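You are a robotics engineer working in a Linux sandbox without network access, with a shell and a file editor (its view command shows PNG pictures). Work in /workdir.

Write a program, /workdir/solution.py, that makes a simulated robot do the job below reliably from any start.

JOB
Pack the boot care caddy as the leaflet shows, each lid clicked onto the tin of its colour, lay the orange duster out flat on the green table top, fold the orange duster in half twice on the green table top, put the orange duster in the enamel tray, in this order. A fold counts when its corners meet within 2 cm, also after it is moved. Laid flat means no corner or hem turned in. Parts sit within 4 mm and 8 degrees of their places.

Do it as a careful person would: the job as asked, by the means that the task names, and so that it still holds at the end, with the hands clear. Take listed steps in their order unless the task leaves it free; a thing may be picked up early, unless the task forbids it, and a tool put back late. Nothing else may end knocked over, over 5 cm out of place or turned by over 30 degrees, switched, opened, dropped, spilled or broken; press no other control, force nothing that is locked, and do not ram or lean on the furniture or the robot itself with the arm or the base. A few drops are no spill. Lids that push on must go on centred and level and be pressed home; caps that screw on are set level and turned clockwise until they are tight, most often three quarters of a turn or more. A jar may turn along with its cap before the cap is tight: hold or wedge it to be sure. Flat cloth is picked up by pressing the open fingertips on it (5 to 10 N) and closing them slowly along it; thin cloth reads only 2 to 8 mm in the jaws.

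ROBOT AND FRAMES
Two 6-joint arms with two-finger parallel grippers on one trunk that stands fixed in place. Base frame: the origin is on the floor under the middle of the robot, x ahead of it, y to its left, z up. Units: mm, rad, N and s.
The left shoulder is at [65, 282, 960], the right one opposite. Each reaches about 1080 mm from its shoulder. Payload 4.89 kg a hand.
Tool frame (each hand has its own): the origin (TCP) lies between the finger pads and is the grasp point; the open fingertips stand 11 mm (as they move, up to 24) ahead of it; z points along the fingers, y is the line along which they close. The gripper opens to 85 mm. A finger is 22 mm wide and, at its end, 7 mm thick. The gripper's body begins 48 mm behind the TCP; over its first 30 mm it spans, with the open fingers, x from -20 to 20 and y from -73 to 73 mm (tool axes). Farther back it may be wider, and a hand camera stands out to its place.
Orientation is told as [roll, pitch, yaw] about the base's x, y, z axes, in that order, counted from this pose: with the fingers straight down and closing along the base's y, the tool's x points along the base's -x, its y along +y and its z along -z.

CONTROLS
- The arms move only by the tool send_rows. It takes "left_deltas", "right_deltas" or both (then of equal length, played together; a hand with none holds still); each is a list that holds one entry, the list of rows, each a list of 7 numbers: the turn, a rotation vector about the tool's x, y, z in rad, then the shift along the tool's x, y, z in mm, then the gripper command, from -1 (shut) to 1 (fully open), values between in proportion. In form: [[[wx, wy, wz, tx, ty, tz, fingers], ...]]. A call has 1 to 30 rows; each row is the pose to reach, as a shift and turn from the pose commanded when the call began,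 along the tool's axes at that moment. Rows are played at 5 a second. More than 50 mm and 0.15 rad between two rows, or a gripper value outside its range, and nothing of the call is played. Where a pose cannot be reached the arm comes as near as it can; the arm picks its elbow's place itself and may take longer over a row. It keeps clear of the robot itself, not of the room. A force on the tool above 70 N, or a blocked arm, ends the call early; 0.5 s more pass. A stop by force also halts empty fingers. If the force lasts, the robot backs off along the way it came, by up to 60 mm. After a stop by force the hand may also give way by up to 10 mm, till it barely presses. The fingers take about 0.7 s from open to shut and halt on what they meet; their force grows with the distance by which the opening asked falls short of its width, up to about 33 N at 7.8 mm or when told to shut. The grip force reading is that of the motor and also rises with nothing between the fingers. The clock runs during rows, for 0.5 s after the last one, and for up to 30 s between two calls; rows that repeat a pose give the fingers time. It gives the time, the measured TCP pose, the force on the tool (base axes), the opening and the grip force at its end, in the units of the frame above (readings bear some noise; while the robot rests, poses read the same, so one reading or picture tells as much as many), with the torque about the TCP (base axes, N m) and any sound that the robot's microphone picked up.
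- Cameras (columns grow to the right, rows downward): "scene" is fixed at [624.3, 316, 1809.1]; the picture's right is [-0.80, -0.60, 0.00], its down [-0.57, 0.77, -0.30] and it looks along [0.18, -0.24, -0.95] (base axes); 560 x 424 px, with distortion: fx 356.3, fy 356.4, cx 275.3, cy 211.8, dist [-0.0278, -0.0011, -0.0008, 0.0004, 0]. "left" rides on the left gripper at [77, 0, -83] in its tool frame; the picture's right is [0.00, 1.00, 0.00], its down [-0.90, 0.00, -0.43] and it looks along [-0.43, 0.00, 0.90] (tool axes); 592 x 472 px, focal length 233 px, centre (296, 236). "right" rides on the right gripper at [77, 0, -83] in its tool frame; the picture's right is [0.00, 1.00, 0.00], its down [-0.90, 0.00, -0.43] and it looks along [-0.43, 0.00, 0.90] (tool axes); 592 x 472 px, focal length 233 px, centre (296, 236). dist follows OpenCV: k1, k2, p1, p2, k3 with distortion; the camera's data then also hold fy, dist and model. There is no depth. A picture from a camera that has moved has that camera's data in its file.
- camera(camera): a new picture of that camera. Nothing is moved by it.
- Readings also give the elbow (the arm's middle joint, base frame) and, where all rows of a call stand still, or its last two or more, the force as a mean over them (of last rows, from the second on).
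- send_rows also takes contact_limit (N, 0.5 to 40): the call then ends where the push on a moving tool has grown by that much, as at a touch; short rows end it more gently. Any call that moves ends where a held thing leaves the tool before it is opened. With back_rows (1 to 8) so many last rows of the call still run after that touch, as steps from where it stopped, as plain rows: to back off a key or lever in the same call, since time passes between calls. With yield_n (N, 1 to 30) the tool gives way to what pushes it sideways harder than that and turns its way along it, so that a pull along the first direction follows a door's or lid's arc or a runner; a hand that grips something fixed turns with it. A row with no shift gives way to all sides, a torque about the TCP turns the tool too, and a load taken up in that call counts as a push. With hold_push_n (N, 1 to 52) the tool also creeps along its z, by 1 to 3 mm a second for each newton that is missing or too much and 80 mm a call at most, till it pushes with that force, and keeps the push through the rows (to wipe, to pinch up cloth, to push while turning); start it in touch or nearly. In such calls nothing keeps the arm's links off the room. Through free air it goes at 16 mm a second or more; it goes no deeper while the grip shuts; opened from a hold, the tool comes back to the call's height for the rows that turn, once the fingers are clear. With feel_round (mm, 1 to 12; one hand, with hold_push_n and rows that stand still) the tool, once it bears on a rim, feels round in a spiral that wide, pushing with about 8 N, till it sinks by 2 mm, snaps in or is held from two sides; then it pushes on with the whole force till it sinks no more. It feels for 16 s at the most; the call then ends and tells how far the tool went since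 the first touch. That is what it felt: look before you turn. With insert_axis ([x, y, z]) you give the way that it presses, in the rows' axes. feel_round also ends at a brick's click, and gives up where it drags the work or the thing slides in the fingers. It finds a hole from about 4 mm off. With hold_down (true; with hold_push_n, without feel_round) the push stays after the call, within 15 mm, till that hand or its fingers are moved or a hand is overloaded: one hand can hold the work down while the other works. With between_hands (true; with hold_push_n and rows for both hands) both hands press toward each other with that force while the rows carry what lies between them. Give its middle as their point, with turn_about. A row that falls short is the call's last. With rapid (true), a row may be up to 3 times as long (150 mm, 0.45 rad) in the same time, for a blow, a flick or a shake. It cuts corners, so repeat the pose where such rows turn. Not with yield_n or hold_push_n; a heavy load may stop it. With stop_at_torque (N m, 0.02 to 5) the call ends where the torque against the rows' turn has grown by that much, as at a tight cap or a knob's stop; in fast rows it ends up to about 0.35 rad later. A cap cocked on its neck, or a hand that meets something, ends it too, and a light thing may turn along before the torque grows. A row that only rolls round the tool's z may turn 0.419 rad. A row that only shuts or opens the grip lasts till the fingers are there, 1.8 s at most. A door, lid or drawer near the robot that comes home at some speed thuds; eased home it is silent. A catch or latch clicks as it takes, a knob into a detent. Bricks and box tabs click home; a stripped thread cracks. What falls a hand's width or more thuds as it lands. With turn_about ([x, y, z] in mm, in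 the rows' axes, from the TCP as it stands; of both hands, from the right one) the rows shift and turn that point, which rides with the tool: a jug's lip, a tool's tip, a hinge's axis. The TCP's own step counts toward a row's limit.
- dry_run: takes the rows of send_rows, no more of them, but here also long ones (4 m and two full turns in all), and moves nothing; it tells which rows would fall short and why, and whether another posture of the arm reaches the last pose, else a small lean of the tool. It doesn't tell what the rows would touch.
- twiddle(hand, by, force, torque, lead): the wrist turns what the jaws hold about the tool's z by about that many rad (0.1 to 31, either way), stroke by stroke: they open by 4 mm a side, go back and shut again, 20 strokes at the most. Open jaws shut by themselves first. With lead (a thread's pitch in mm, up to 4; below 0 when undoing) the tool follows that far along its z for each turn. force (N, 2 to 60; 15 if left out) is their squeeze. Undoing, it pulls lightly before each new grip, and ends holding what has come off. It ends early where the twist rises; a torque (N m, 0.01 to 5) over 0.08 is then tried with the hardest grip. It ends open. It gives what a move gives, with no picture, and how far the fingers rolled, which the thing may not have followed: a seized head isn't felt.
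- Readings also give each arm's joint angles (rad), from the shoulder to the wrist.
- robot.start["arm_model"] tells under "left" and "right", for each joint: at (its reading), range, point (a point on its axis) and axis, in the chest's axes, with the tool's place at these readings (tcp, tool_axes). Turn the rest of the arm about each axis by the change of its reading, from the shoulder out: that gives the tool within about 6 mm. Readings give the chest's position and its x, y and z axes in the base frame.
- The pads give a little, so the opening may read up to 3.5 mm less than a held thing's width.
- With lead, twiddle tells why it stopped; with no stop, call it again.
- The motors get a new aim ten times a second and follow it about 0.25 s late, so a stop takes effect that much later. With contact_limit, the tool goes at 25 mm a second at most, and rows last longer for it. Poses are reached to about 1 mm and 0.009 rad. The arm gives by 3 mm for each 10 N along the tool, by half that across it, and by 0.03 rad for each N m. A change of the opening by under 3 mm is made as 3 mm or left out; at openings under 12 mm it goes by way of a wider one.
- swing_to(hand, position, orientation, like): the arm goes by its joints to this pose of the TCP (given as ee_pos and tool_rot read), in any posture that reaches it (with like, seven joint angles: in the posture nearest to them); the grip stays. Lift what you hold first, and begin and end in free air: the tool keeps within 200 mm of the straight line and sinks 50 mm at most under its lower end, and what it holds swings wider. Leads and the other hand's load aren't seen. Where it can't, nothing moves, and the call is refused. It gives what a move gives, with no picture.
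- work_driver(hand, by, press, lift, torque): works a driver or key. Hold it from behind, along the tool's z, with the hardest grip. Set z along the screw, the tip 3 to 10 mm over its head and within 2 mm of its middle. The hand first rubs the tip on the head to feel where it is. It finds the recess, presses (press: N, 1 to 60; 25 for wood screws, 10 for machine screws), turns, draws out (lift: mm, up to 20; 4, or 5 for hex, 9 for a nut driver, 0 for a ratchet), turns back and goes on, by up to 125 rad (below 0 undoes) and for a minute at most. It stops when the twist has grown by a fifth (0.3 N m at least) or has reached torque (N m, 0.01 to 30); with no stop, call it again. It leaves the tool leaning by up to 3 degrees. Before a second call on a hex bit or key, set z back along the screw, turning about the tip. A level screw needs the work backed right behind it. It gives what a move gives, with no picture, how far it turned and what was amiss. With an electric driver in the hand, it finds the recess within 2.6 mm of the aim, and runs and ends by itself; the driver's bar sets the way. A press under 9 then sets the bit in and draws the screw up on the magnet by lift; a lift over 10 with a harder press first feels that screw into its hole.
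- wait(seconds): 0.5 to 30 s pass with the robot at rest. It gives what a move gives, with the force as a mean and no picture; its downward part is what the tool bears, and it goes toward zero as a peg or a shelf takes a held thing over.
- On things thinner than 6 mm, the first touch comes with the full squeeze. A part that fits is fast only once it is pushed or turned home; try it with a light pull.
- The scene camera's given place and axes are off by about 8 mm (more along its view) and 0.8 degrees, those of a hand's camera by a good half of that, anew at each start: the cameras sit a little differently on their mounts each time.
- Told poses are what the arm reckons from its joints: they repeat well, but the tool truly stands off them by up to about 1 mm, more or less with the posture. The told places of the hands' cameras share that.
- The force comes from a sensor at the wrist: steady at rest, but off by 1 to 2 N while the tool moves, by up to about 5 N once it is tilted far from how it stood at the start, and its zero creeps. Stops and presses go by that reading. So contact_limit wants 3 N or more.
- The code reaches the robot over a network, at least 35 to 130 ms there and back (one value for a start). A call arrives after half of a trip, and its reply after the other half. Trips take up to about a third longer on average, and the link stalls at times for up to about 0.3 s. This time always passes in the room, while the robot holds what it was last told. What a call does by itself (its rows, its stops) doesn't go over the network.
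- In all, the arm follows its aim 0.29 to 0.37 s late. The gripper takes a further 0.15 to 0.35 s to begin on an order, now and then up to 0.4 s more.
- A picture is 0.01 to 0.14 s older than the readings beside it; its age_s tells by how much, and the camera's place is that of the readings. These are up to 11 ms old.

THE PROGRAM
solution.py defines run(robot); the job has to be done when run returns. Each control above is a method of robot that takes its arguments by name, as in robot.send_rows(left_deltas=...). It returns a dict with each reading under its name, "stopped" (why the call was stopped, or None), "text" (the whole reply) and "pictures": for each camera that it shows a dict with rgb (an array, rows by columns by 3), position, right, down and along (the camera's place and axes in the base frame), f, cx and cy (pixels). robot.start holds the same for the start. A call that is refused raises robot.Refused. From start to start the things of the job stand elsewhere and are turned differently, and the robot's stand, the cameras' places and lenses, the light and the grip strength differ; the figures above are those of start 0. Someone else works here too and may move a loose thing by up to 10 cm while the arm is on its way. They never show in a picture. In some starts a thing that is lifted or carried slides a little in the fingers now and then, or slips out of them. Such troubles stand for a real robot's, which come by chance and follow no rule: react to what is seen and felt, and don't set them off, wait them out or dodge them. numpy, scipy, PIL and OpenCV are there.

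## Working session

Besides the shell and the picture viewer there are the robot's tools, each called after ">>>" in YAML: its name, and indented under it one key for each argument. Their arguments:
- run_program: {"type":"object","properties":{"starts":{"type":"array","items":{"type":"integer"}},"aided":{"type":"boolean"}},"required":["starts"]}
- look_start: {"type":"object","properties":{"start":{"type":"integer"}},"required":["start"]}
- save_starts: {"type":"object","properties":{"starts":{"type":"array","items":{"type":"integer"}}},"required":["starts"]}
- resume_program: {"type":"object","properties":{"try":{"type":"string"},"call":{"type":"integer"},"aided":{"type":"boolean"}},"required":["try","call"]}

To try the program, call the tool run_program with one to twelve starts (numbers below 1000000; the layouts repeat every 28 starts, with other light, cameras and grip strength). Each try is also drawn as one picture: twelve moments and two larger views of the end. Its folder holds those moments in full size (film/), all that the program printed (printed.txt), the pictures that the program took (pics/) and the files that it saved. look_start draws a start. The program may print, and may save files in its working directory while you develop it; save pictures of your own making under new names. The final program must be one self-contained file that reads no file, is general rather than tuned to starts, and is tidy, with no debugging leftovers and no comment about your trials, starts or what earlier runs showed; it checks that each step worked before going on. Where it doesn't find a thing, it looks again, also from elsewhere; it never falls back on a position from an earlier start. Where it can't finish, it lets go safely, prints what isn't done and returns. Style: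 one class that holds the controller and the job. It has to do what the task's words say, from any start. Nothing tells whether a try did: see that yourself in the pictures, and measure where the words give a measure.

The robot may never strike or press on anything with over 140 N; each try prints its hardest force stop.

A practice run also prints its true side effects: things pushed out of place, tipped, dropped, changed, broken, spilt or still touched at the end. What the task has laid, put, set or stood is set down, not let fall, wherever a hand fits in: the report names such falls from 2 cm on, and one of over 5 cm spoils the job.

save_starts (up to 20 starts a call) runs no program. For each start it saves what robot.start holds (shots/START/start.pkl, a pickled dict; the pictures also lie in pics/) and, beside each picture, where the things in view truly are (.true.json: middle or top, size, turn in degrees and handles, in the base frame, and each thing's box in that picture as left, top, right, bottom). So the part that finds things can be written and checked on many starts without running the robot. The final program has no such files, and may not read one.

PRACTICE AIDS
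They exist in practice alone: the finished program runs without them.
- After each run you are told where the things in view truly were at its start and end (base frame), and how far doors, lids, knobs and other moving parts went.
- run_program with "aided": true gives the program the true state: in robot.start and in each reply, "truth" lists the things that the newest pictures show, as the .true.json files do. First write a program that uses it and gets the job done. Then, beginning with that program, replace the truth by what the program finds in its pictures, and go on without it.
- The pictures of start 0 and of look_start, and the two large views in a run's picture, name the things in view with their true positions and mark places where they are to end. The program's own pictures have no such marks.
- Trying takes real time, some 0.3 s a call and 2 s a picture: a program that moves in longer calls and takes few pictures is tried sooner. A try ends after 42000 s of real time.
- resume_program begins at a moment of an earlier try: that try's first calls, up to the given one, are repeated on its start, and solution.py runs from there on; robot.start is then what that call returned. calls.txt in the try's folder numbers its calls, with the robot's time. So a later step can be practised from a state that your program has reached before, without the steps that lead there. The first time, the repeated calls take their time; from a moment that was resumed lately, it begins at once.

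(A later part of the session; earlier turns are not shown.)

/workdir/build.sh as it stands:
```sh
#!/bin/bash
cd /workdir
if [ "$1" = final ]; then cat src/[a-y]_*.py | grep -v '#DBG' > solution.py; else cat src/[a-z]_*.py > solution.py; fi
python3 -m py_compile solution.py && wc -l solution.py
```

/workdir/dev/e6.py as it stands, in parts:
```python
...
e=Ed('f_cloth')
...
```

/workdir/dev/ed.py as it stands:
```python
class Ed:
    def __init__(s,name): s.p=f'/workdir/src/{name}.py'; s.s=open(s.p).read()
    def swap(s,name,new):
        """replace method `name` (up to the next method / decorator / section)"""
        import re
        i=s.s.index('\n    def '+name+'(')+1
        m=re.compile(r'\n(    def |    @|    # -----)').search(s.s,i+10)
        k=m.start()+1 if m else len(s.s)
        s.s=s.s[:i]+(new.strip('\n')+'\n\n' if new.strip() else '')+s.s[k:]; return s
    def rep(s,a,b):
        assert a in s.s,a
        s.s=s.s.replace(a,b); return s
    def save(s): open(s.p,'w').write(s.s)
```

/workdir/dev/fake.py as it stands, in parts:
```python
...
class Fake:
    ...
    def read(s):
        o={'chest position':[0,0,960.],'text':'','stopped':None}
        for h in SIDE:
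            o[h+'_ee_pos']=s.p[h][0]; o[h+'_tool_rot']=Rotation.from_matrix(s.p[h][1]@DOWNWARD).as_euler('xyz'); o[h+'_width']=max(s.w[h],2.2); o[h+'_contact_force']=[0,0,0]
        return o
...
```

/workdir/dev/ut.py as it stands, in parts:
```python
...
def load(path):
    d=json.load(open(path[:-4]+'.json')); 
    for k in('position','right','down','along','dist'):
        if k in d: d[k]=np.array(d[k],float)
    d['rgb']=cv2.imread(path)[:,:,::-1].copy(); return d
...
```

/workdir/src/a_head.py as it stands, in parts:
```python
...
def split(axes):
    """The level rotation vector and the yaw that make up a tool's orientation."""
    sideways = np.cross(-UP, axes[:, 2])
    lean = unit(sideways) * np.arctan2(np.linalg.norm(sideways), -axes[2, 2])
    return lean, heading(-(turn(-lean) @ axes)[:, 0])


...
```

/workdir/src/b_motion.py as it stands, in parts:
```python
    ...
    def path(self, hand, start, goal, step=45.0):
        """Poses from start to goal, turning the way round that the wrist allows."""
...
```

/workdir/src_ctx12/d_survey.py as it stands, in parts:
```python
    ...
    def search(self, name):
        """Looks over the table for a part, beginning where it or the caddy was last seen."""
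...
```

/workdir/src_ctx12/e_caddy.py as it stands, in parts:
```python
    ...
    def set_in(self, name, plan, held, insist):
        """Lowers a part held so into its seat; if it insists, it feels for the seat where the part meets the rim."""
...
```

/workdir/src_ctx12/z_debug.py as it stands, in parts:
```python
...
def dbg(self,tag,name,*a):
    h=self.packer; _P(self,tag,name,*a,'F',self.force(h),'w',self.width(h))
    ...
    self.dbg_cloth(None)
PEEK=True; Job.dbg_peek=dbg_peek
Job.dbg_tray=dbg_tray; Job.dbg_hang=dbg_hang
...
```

View /workdir/v/a.png

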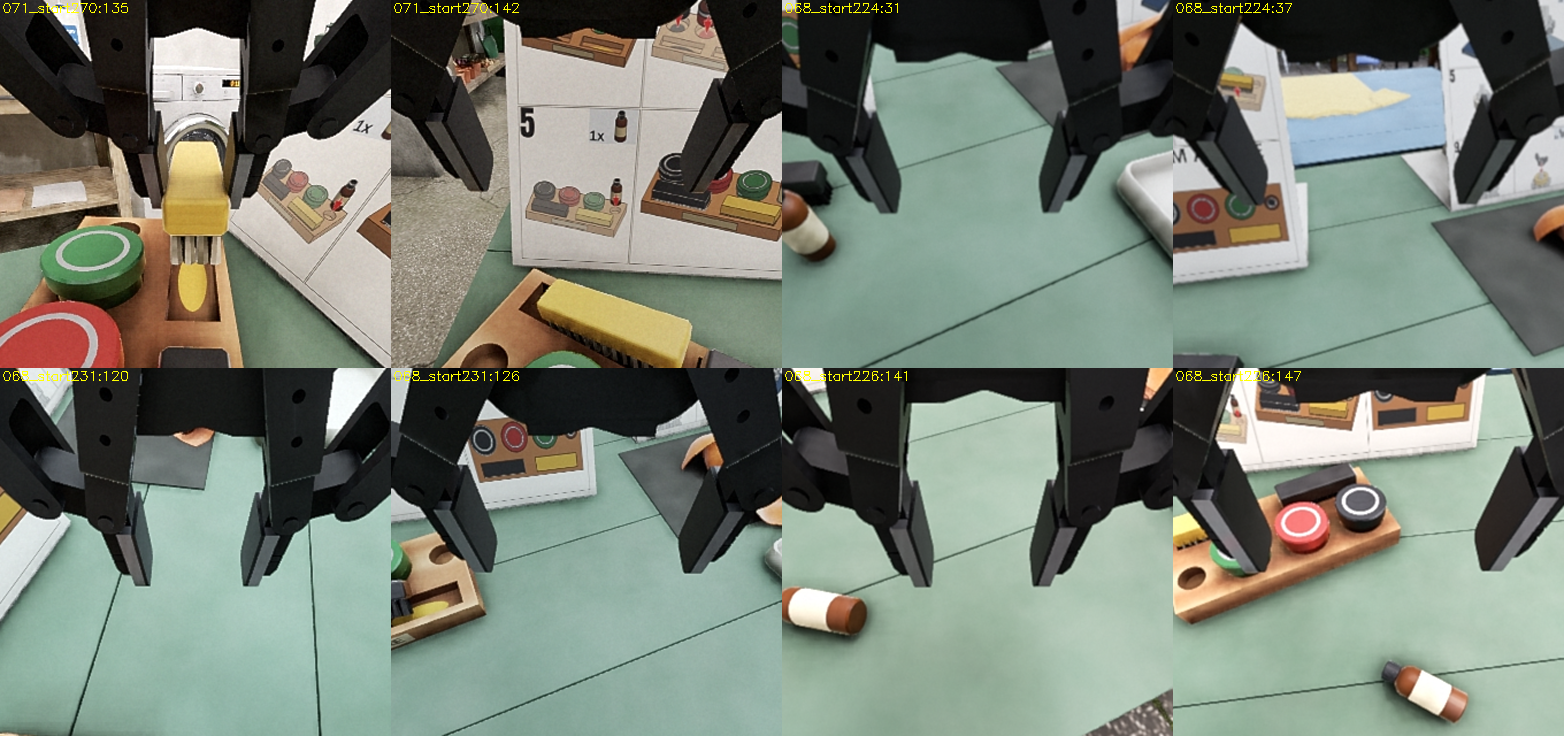

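```bash
cd /workdir; cat > dev/slips.py <<'P'
import re,glob,pickle,numpy as np,sys
n=0; seenS=set()
for d in sorted(x for a in sys.argv[1:] for x in glob.glob(f'/workdir/runs/{a}*/dbg.txt')):
    L=open(d).read().split('\n'); name=None; log=None
    if any('TOOK black tin' in l for l in L): seenS.add(d.split('start')[1])
    for i,l in enumerate(L):
        m=re.search(r'TOOK (\w+ \w+) pitch',l)
        if m: name=m[1]; t0=l.split()[0]
        if 'ROUND' in l or 'CLOTH' in l: break
        if 'left the tool' in l and name:
            c=int(re.findall(r'\d+',l)[0])
            try: log=log or pickle.load(open(d.replace('dbg.txt','log.pkl'),'rb'))
            except Exception: continue
            b=[e['truth'][name] for e in log if e['call']<=c and name in e['truth']][-1:]
            a=[e['truth'] for e in log if name in e['truth'] and e['truth'][name]['call']>c][:1]
            if not a: print(d.split('/')[-2],c,name,'no truth'); continue
            t=a[0][name]; cad=a[0]['wooden caddy']; y=np.radians(cad['yaw']); R=np.array([[np.cos(y),-np.sin(y)],[np.sin(y),np.cos(y)]])
            print(d.split('/')[-2],t0,c,re.search(r'row \d+',l)[0],name,'moved',(np.array(t['centre'])-b[0]['centre']).round(),'tilt',t['tilt'],'in caddy',((np.array(t['centre'])-cad['centre'])[:2]@R).round())
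print(len(seenS)); print(t)
P
python3 dev/slips.py 0
```

```text
008_start126 46 47 row 4 green tin moved [-1.  2.  0.] tilt 0 in caddy [295. 111.]
044_start197 56 57 row 6 black lid moved [50. 25.  0.] tilt 0 in caddy [ 185. -155.]
058_start215 28 29 row 5 red tin moved [ 13. -42.   0.] tilt 0 in caddy [ 331. -177.]
058_start215 154 155 row 6 oil bottle moved [34.  1.  0.] tilt 0 in caddy [ 124. -311.]
068_start224 28 29 row 14 red tin moved [161. 326.  26.] tilt 0 in caddy [ 0. -5.]
068_start225 151 152 row 5 oil bottle moved [ 2. -5.  0.] tilt 0 in caddy [293.  75.]
068_start226 138 139 row 6 oil bottle moved [ 73. 107. -23.] tilt 90 in caddy [-57. 223.]
068_start228 138 139 row 5 oil bottle moved [ 2. 11.  0.] tilt 0 in caddy [-12. 216.]
068_start231 14 15 row 4 black tin moved [3. 6. 0.] tilt 0 in caddy [ -20. -189.]
068_start231 117 118 row 10 black brush moved [ 37. 190.  28.] tilt 55 in caddy [ 19. -26.]
50
{'name': 'black shoe brush', 'centre': [899.0, 177.0, 785.0], 'size': [96.0, 28.0, 34.0], 'yaw': 89.0, 'tilt': 55, 'foot_top_z': [754.0, 815.0], 'call': 120}
```

```bash
cd /workdir; python3 - <<'P'
import sys; sys.path.insert(0,'dev')
from ed import Ed
e=Ed('e_caddy')
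e.rep('''        for _ in range(3):
            held = self.sight_seat''','''        for attempt in range(3):
            held = self.sight_seat''')
e.rep('''            guesses = [(held, False), (taken, False)] if np.linalg.norm(held[0] - taken[0]) > 2.5 else []
            seated = any(self.set_in(name, plan, *guess) for guess in guesses + [(held, True)])
''','''            slid = np.linalg.norm(held[0] - taken[0])
            guesses = [(held, True)]
            if slid > 2.5 and not attempt:
                guesses = [(taken, False), (held, True)] if slid < 10 else [(taken, True)]
            seated = any(self.set_in(name, plan, *guess) for guess in guesses)
''').rep("is also tried as it was taken","is first tried as it was taken")
e.save()
P
sed -i 's/^PEEK=True/PEEK=False/' src/z_debug.py; ./build.sh; cd dev; timeout 500 python3 t27.py 2>&1 | grep -c ok;  timeout 500 python3 t27.py 2>&1 | grep -v " ok" | cut -c1-200
```

```text
2252 solution.py
44
058_start196 0 [592.  52.] [ 726.29 -228.65  740.  ] 84.0
     ({'left': 1.2, 'right': 1.25}, 44)
     detour [0. 0.]
     ({'left': 1.25, 'right': 1.25}, 44)
     ({'right': 1.25}, 44)
     stow [45.   39.45] 0.09688152689111895
058_start197 1 [592.  -4.] [ 726.9  -347.67  740.  ] 89.0
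     ({'left': 1.25, 'right': 1.25}, 44)
     detour [0. 0.]
     ({'left': 1.25, 'right': 1.25}, 44)
     ({'right': 1.25}, 44)
     stow [45.   44.09] 0.015810158425377807
058_start201 5 [592.  36.] [ 728.98 -257.85  740.  ] 74.0
     ({'left': 1.2, 'right': 1.25}, 44)
     detour [0. 0.]
     ({'left': 1.25, 'right': 1.25}, 44)
     ({'right': 1.25}, 44)
     stow [45.   29.24] 0.275089138149486
058_start203 7 [592.  -0.] [ 745.26 -375.69  740.  ] 99.0
     ({'left': 1.25, 'right': 1.25}, 44)
     detour [0. 0.]
     ({'left': 1.25, 'right': 1.25}, 44)
     ({'right': 1.25}, 44)
     stow [45.   53.71] 0.15199467085531282
058_start205 9 [592.95  -0.99] [ 737.43 -313.05  740.  ] 101.0
     ({'left': 1.25, 'right': 1.25}, 44)
     detour [0. 0.]
     ({'left': 1.25, 'right': 1.25}, 44)
     ({'right': 1.25}, 44)
     stow [45.29 56.09] 0.18848132984817845
058_start207 11 [592.  -0.] [ 738.77 -307.49  740.  ] 81.0
     ({'left': 1.25, 'right': 1.25}, 44)
     detour [-11.   0.]
     ({'left': 1.25, 'right': 1.25}, 44)
     ({'right': 1.25}, 44)
     stow [45.   35.96] 0.15776237148262418
058_start212 16 [512.39  94.95] [922.3  227.04 740.  ] 7.0
     ({'left': 1.25, 'right': 1.25}, 44)
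     detour [0. 0.]
     ({'left': 1.25, 'right': 1.25}, 44)
     ({'left': 1.25}, 44)
     stow [44.77 51.61] 1.5767212425733157
058_start215 19 [592. 104.] [ 715.18 -183.32  740.  ] 84.0
     ({'left': 1.0999999999999999, 'right': 1.25}, 44)
     detour [0. 0.]
     ({'left': 1.15, 'right': 1.25}, 44)
     ({'right': 1.25}, 44)
     stow [45.   38.82] 0.1078831409796912
058_start219 23 [592.  16.] [ 727.01 -311.03  740.  ] 85.0
     ({'left': 1.25, 'right': 1.25}, 44)
     detour [0. 0.]
     ({'left': 1.25, 'right': 1.25}, 44)
     ({'right': 1.25}, 44)
     stow [45.   40.43] 0.07981748339369332
058_start222 26 [516. 144.] [956.33 314.04 740.  ] -0.0
     ({'left': 1.25, 'right': 1.25}, 44)
     detour [0. 0.]
     ({'left': 1.25, 'right': 1.25}, 44)
     ({'left': 1.25}, 44)
     stow [45.   44.61] 1.9967982806273694
058_start223 27 [596. -64.] [ 725.13 -399.34  740.  ] 89.0
     ({'left': 1.25, 'right': 1.15}, 44)
     detour [0. 0.]
     ({'left': 1.25, 'right': 1.25}, 44)
     ({'right': 1.2}, 44)
     stow [45.  44.4] 0.010518033296230911
```

```bash
cd /workdir && ./build.sh && wc -l src/*.py solution.py && cat src/z_debug.py && ls
```

```text
2252 solution.py
   214 src/a_head.py
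   201 src/b_motion.py
   259 src/c_vision.py
   161 src/d_survey.py
   262 src/e_caddy.py
  1016 src/f_cloth.py
    19 src/y_run.py
   120 src/z_debug.py
  2252 solution.py
  4504 total


import time, pickle, traceback
np.set_printoptions(precision=1, suppress=True, linewidth=200)
NAMES={'boot care caddy':'wooden caddy','black polish tin':'black tin','red polish tin':'red tin','green polish tin':'green tin','black tin lid':'black lid','red tin lid':'red lid','green tin lid':'green lid','black shoe brush':'black brush','yellow shoe brush':'yellow brush','leather oil bottle':'oil bottle'}
TRUTH={}; LOG=[]; T0=time.time()
def dprint(*a,**k):
    with open('dbg.txt','a') as f: print(*a,file=f)
class Spy:
    def __init__(s,r):
        s.r=r; s.start=r.start; s.Refused=r.Refused; s.n=0; s.take(r.start)
    def take(s,o):
        t=o.get('truth') or []
        for x in (t if isinstance(t,list) else t['things']): TRUTH[NAMES.get(x['name'],x['name'])]=dict(x,call=s.n)
        s.t=o.get('time_s',getattr(s,'t',0))
    def __getattr__(s,k):
        def f(**kw):
            s.n+=1; o=getattr(s.r,k)(**kw); s.take(o)
            extra=[l for l in o['text'].split('\n') if l and 'joints allow' not in l and 'force on the tool changed' not in l and not l.startswith(('left_','right_','chest','time_s','truth')) ] if k!='camera' else []
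            if extra: dprint(f'   [{s.n} t={s.t}]',' | '.join(extra)[:330],flush=True)
            return o
        return f
def _P(self,*a): dprint(f'{self.robot.n:3} t={self.robot.t:.0f} r={time.time()-T0:.0f}',*a,flush=True)
def _err(name,pose):
    t=TRUTH.get(name)
    if not t: return ''
    c=pose[0]+pose[1][:,2]*SIZE[shape_of(name)][2]/2
    y=np.degrees(wrap(2*(heading(pose[1][:,0])-np.radians(t['yaw'])))/2) if shape_of(name) in('caddy','brush') else 0
    return f"err {c-t['centre']} yaw {y:.1f} tilt {np.degrees(np.arccos(min(pose[1][2,2],1))):.1f}/{t['tilt']} @{t['call']}"
def dbg(self,tag,name,*a):
    h=self.packer; _P(self,tag,name,*a,'F',self.force(h),'w',self.width(h))
def dbg_hand(self,name,view,firm,fit,exp):
    R=self.pose(self.packer)[1]
    _P(self,' inhand',name,*[f and f'e {f.error:.2f} s {f.support:.2f} d {(f.pose[0]-exp[0])@R} {np.degrees(Rotation.from_matrix(f.pose[1]@exp[1].T).as_rotvec()@R[:,1]):.1f} |' for f in(firm,fit)],'exp',_err(name,exp))
def dbg_sits(self,name,view,f,others):
    s=self.seat(name)
    _P(self,' SITS',name,f and f'e {f.error:.2f} s {f.support:.2f} shown {f.shown:.2f} col {self.colour_match(view,name,f.pose,others):.2f} d {f.pose[0]-s[0]}',_err(name,s))
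def dbg_caddy(self,view,fit):
    _P(self,' caddy',fit and (f'sup {fit.support:.2f} shown {fit.shown:.2f}',_err(CADDY,fit.pose)))
def dbg_plan(self,name,p):
    _P(self,'TOOK',name,p and f'pitch {np.degrees(np.arcsin(p.hold[1][0,2])):.0f} hold {p.hold[0]} room {p.take.room:.1f} {p.put.room:.1f} roll {np.degrees(p.put.roll):.1f} w {self.width(self.packer)}',name in self.things and _err(name,self.things[name]))
def dbg_survey(self):
    _P(self,'mount',{h:m*[1,1,1,1e3,1e3,1e3] for h,m in self.mount.items()},self.table and (self.table.axes[:,1]*100,self.table.low,self.table.high))
    for n in [CADDY,*SEATS]: dprint('    ',n,_err(n,self.things[n]) if n in self.things else 'MISSING')
for f in (dbg_sits,dbg,dbg_hand,dbg_caddy,dbg_plan,dbg_survey): setattr(Job,f.__name__,f)
Job.P=_P
_look=Job.look
def look(self,c):
    v=_look(self,c)
    for e in LOG: e['extra'].pop('ground',None)
    LOG.append(dict(call=self.robot.n,camera=c,hands=v.hands,mount=dict(self.mount),things=dict(self.things),packed=list(self.packed),table=self.table,truth={k:x for k,x in TRUTH.items()},colour=dict(self.table_colour),extra=dict(bench=self.bench,duster=self.duster,loose=self.loose,ground=self.ground,pinched=dict(self.pinched))))
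    pickle.dump(LOG,open('log.pkl','wb')); return v
Job.look=look
import base64
def DT():
    d=TRUTH.get('orange duster',{}); return np.array(d.get('own_corners',np.zeros((4,3))),float)
def dbg2(self,tag):
    _P(self,tag,*[f'{h} tip {self.tip(h)} F {self.force(h)} w {self.width(h)} |' for h in SIDE if self.opening[h]<60])
def dbg_cloth(self,seen,droop=None):
    d=TRUTH.get('orange duster',{})
    _P(self,'CLOTH',seen and f'area {seen.area:.0f} centre {seen.centre} cut {seen.cut}','open',d.get('lies_open'),'top',d.get('top_z'),DT().astype(int).tolist(),'@',d.get('call'))
    if seen is None: return
    c=np.round(seen.centre); c[0]-=40*(droop is not None); pl=self.grid(c,220,1)
    im=np.ascontiguousarray(self.plan_view(seen.view,pl,TABLE+2,np.asarray(seen.view.lens['rgb']))[0][::-1,::-1,::-1])
    px=lambda p:(int(220-(p[1]-c[1])),int(220-(p[0]-c[0])))
    for q in seen.rim[::4]: cv2.circle(im,px(q),0,(255,255,0),-1)
    for k,q in enumerate(DT()): cv2.circle(im,px(q),3,(255,0,0),1); cv2.putText(im,f'{k}:{q[2]-740:.0f}',px(q+(0,-5,0)),0,.4,(255,0,0),1)
    cv2.putText(im,f"{self.robot.n} c{c.astype(int)} A{seen.area/900:.0f} open {d.get('lies_open')} top {d.get('top_z',0)-740:.0f}",(3,432),0,.45,(0,0,0),1)
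    self.last=(im,px,f'cloth_{self.robot.n:03}.png'); cv2.imwrite(self.last[2],im)
def dbg_raw(self,*hands):
    if not RAW: return
    for h in hands:
        v=self.look(h); im=np.ascontiguousarray(np.asarray(v.lens['rgb'])[:,:,::-1]).copy()
        for k,q in enumerate(DT()): cv2.circle(im,tuple(self.project(v,q).round().astype(int).tolist()),3,(255,0,0),1)
        im=cv2.resize(im[110:470,116:476],(440,440),interpolation=cv2.INTER_CUBIC)[::-1,::-1].copy()
        cv2.imwrite(f'near_{self.robot.n:03}.png',cv2.putText(im,h,(3,432),0,.6,(0,255,255),1))
    self.dbg_cloth(None)
RAW=False; Job.dbg_raw=dbg_raw
def dbg_tray(self,f):
    t=TRUTH.get('enamel tray',{}); _P(self,'TRAY',f and f'{f.error:.2f} {f.support:.2f} {f.shown:.2f} {f.pose[0]} {np.degrees(heading(f.pose[1][:,0])):.0f}',t.get('centre'),t.get('yaw'))
BUDGET=1200
def dbg_round(self,done):
    c=DT(); D=np.linalg.norm(c[:,None]-c,axis=-1); d=TRUTH.get('orange duster',{})
    _P(self,'ROUND done',done,'open',d.get('lies_open'),'top',d.get('top_z',740)-740,'pairs',np.sort(D[np.triu_indices(4,1)]).round())
    if done<4 and self.robot.t>BUDGET+400*(done>0): raise SystemError('budget')
Job.dbg_round=dbg_round
def dbg_hang(self):
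    if HANG: self.look('scene'); self.dbg2('hang'); self.dbg_cloth(None)
HANG=False
def dbg_peek(self,hands,tag):
    if not PEEK: return
    for h in hands:
        v=self.look(h); c=self.project(v,self.tip(h)).round().astype(int); half=130
        im=np.ascontiguousarray(np.asarray(v.lens['rgb'])[max(c[1]-half,0):c[1]+half,max(c[0]-half,0):c[0]+half,::-1])
        im=cv2.resize(im,(440,440),interpolation=cv2.INTER_CUBIC)[::-1,::-1].copy()
        cv2.imwrite(f'near_{self.robot.n:03}.png',cv2.putText(im,h+' '+tag,(3,432),0,.6,(0,255,255),1))
    self.dbg_cloth(None)
PEEK=False; Job.dbg_peek=dbg_peek
Job.dbg_tray=dbg_tray; Job.dbg_hang=dbg_hang
def dbg_spots(self,spots,best):
    _P(self,'stance',best and {h:(round(np.degrees(wrap(w.yaw))),round(np.degrees(w.pitch))) for h,w in best[1].items()},best and round(best[0]))
    if not hasattr(self,"last"): return
    im,px,name=self.last
    for h,(p,u,*_) in spots.items():
        cv2.arrowedLine(im,px(p-23*u),px(p+23*u),(0,0,255) if h=='right' else (0,160,0),2)
    cv2.imwrite(name,im)
Job.dbg_spots=dbg_spots
Job.dbg2=dbg2; Job.dbg_cloth=dbg_cloth
def run(robot):
    try:
        j=Job(Spy(robot))
        if robot.start['time_s']>1:
            states=pickle.loads(base64.b64decode(STATE))
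            e=states[min(states,key=lambda t:abs(t-robot.start['time_s']))] if len(states)>1 else list(states.values())[0]
            for k,v in e.items(): setattr(j,k,v)
            for h in SIDE: j.opening[h]=0. if j.width(h)<12 else j.width(h)
            experiment(j)
        elif 'fresh' in globals(): fresh(j)
        else: j.run()
    except Exception: print(traceback.format_exc()[-60:]); dprint(traceback.format_exc())
__pycache__
build.sh
dev
mont.py
pics
runs
shots
solution.py
src
src_ctx11
src_ctx12
start0
v
```

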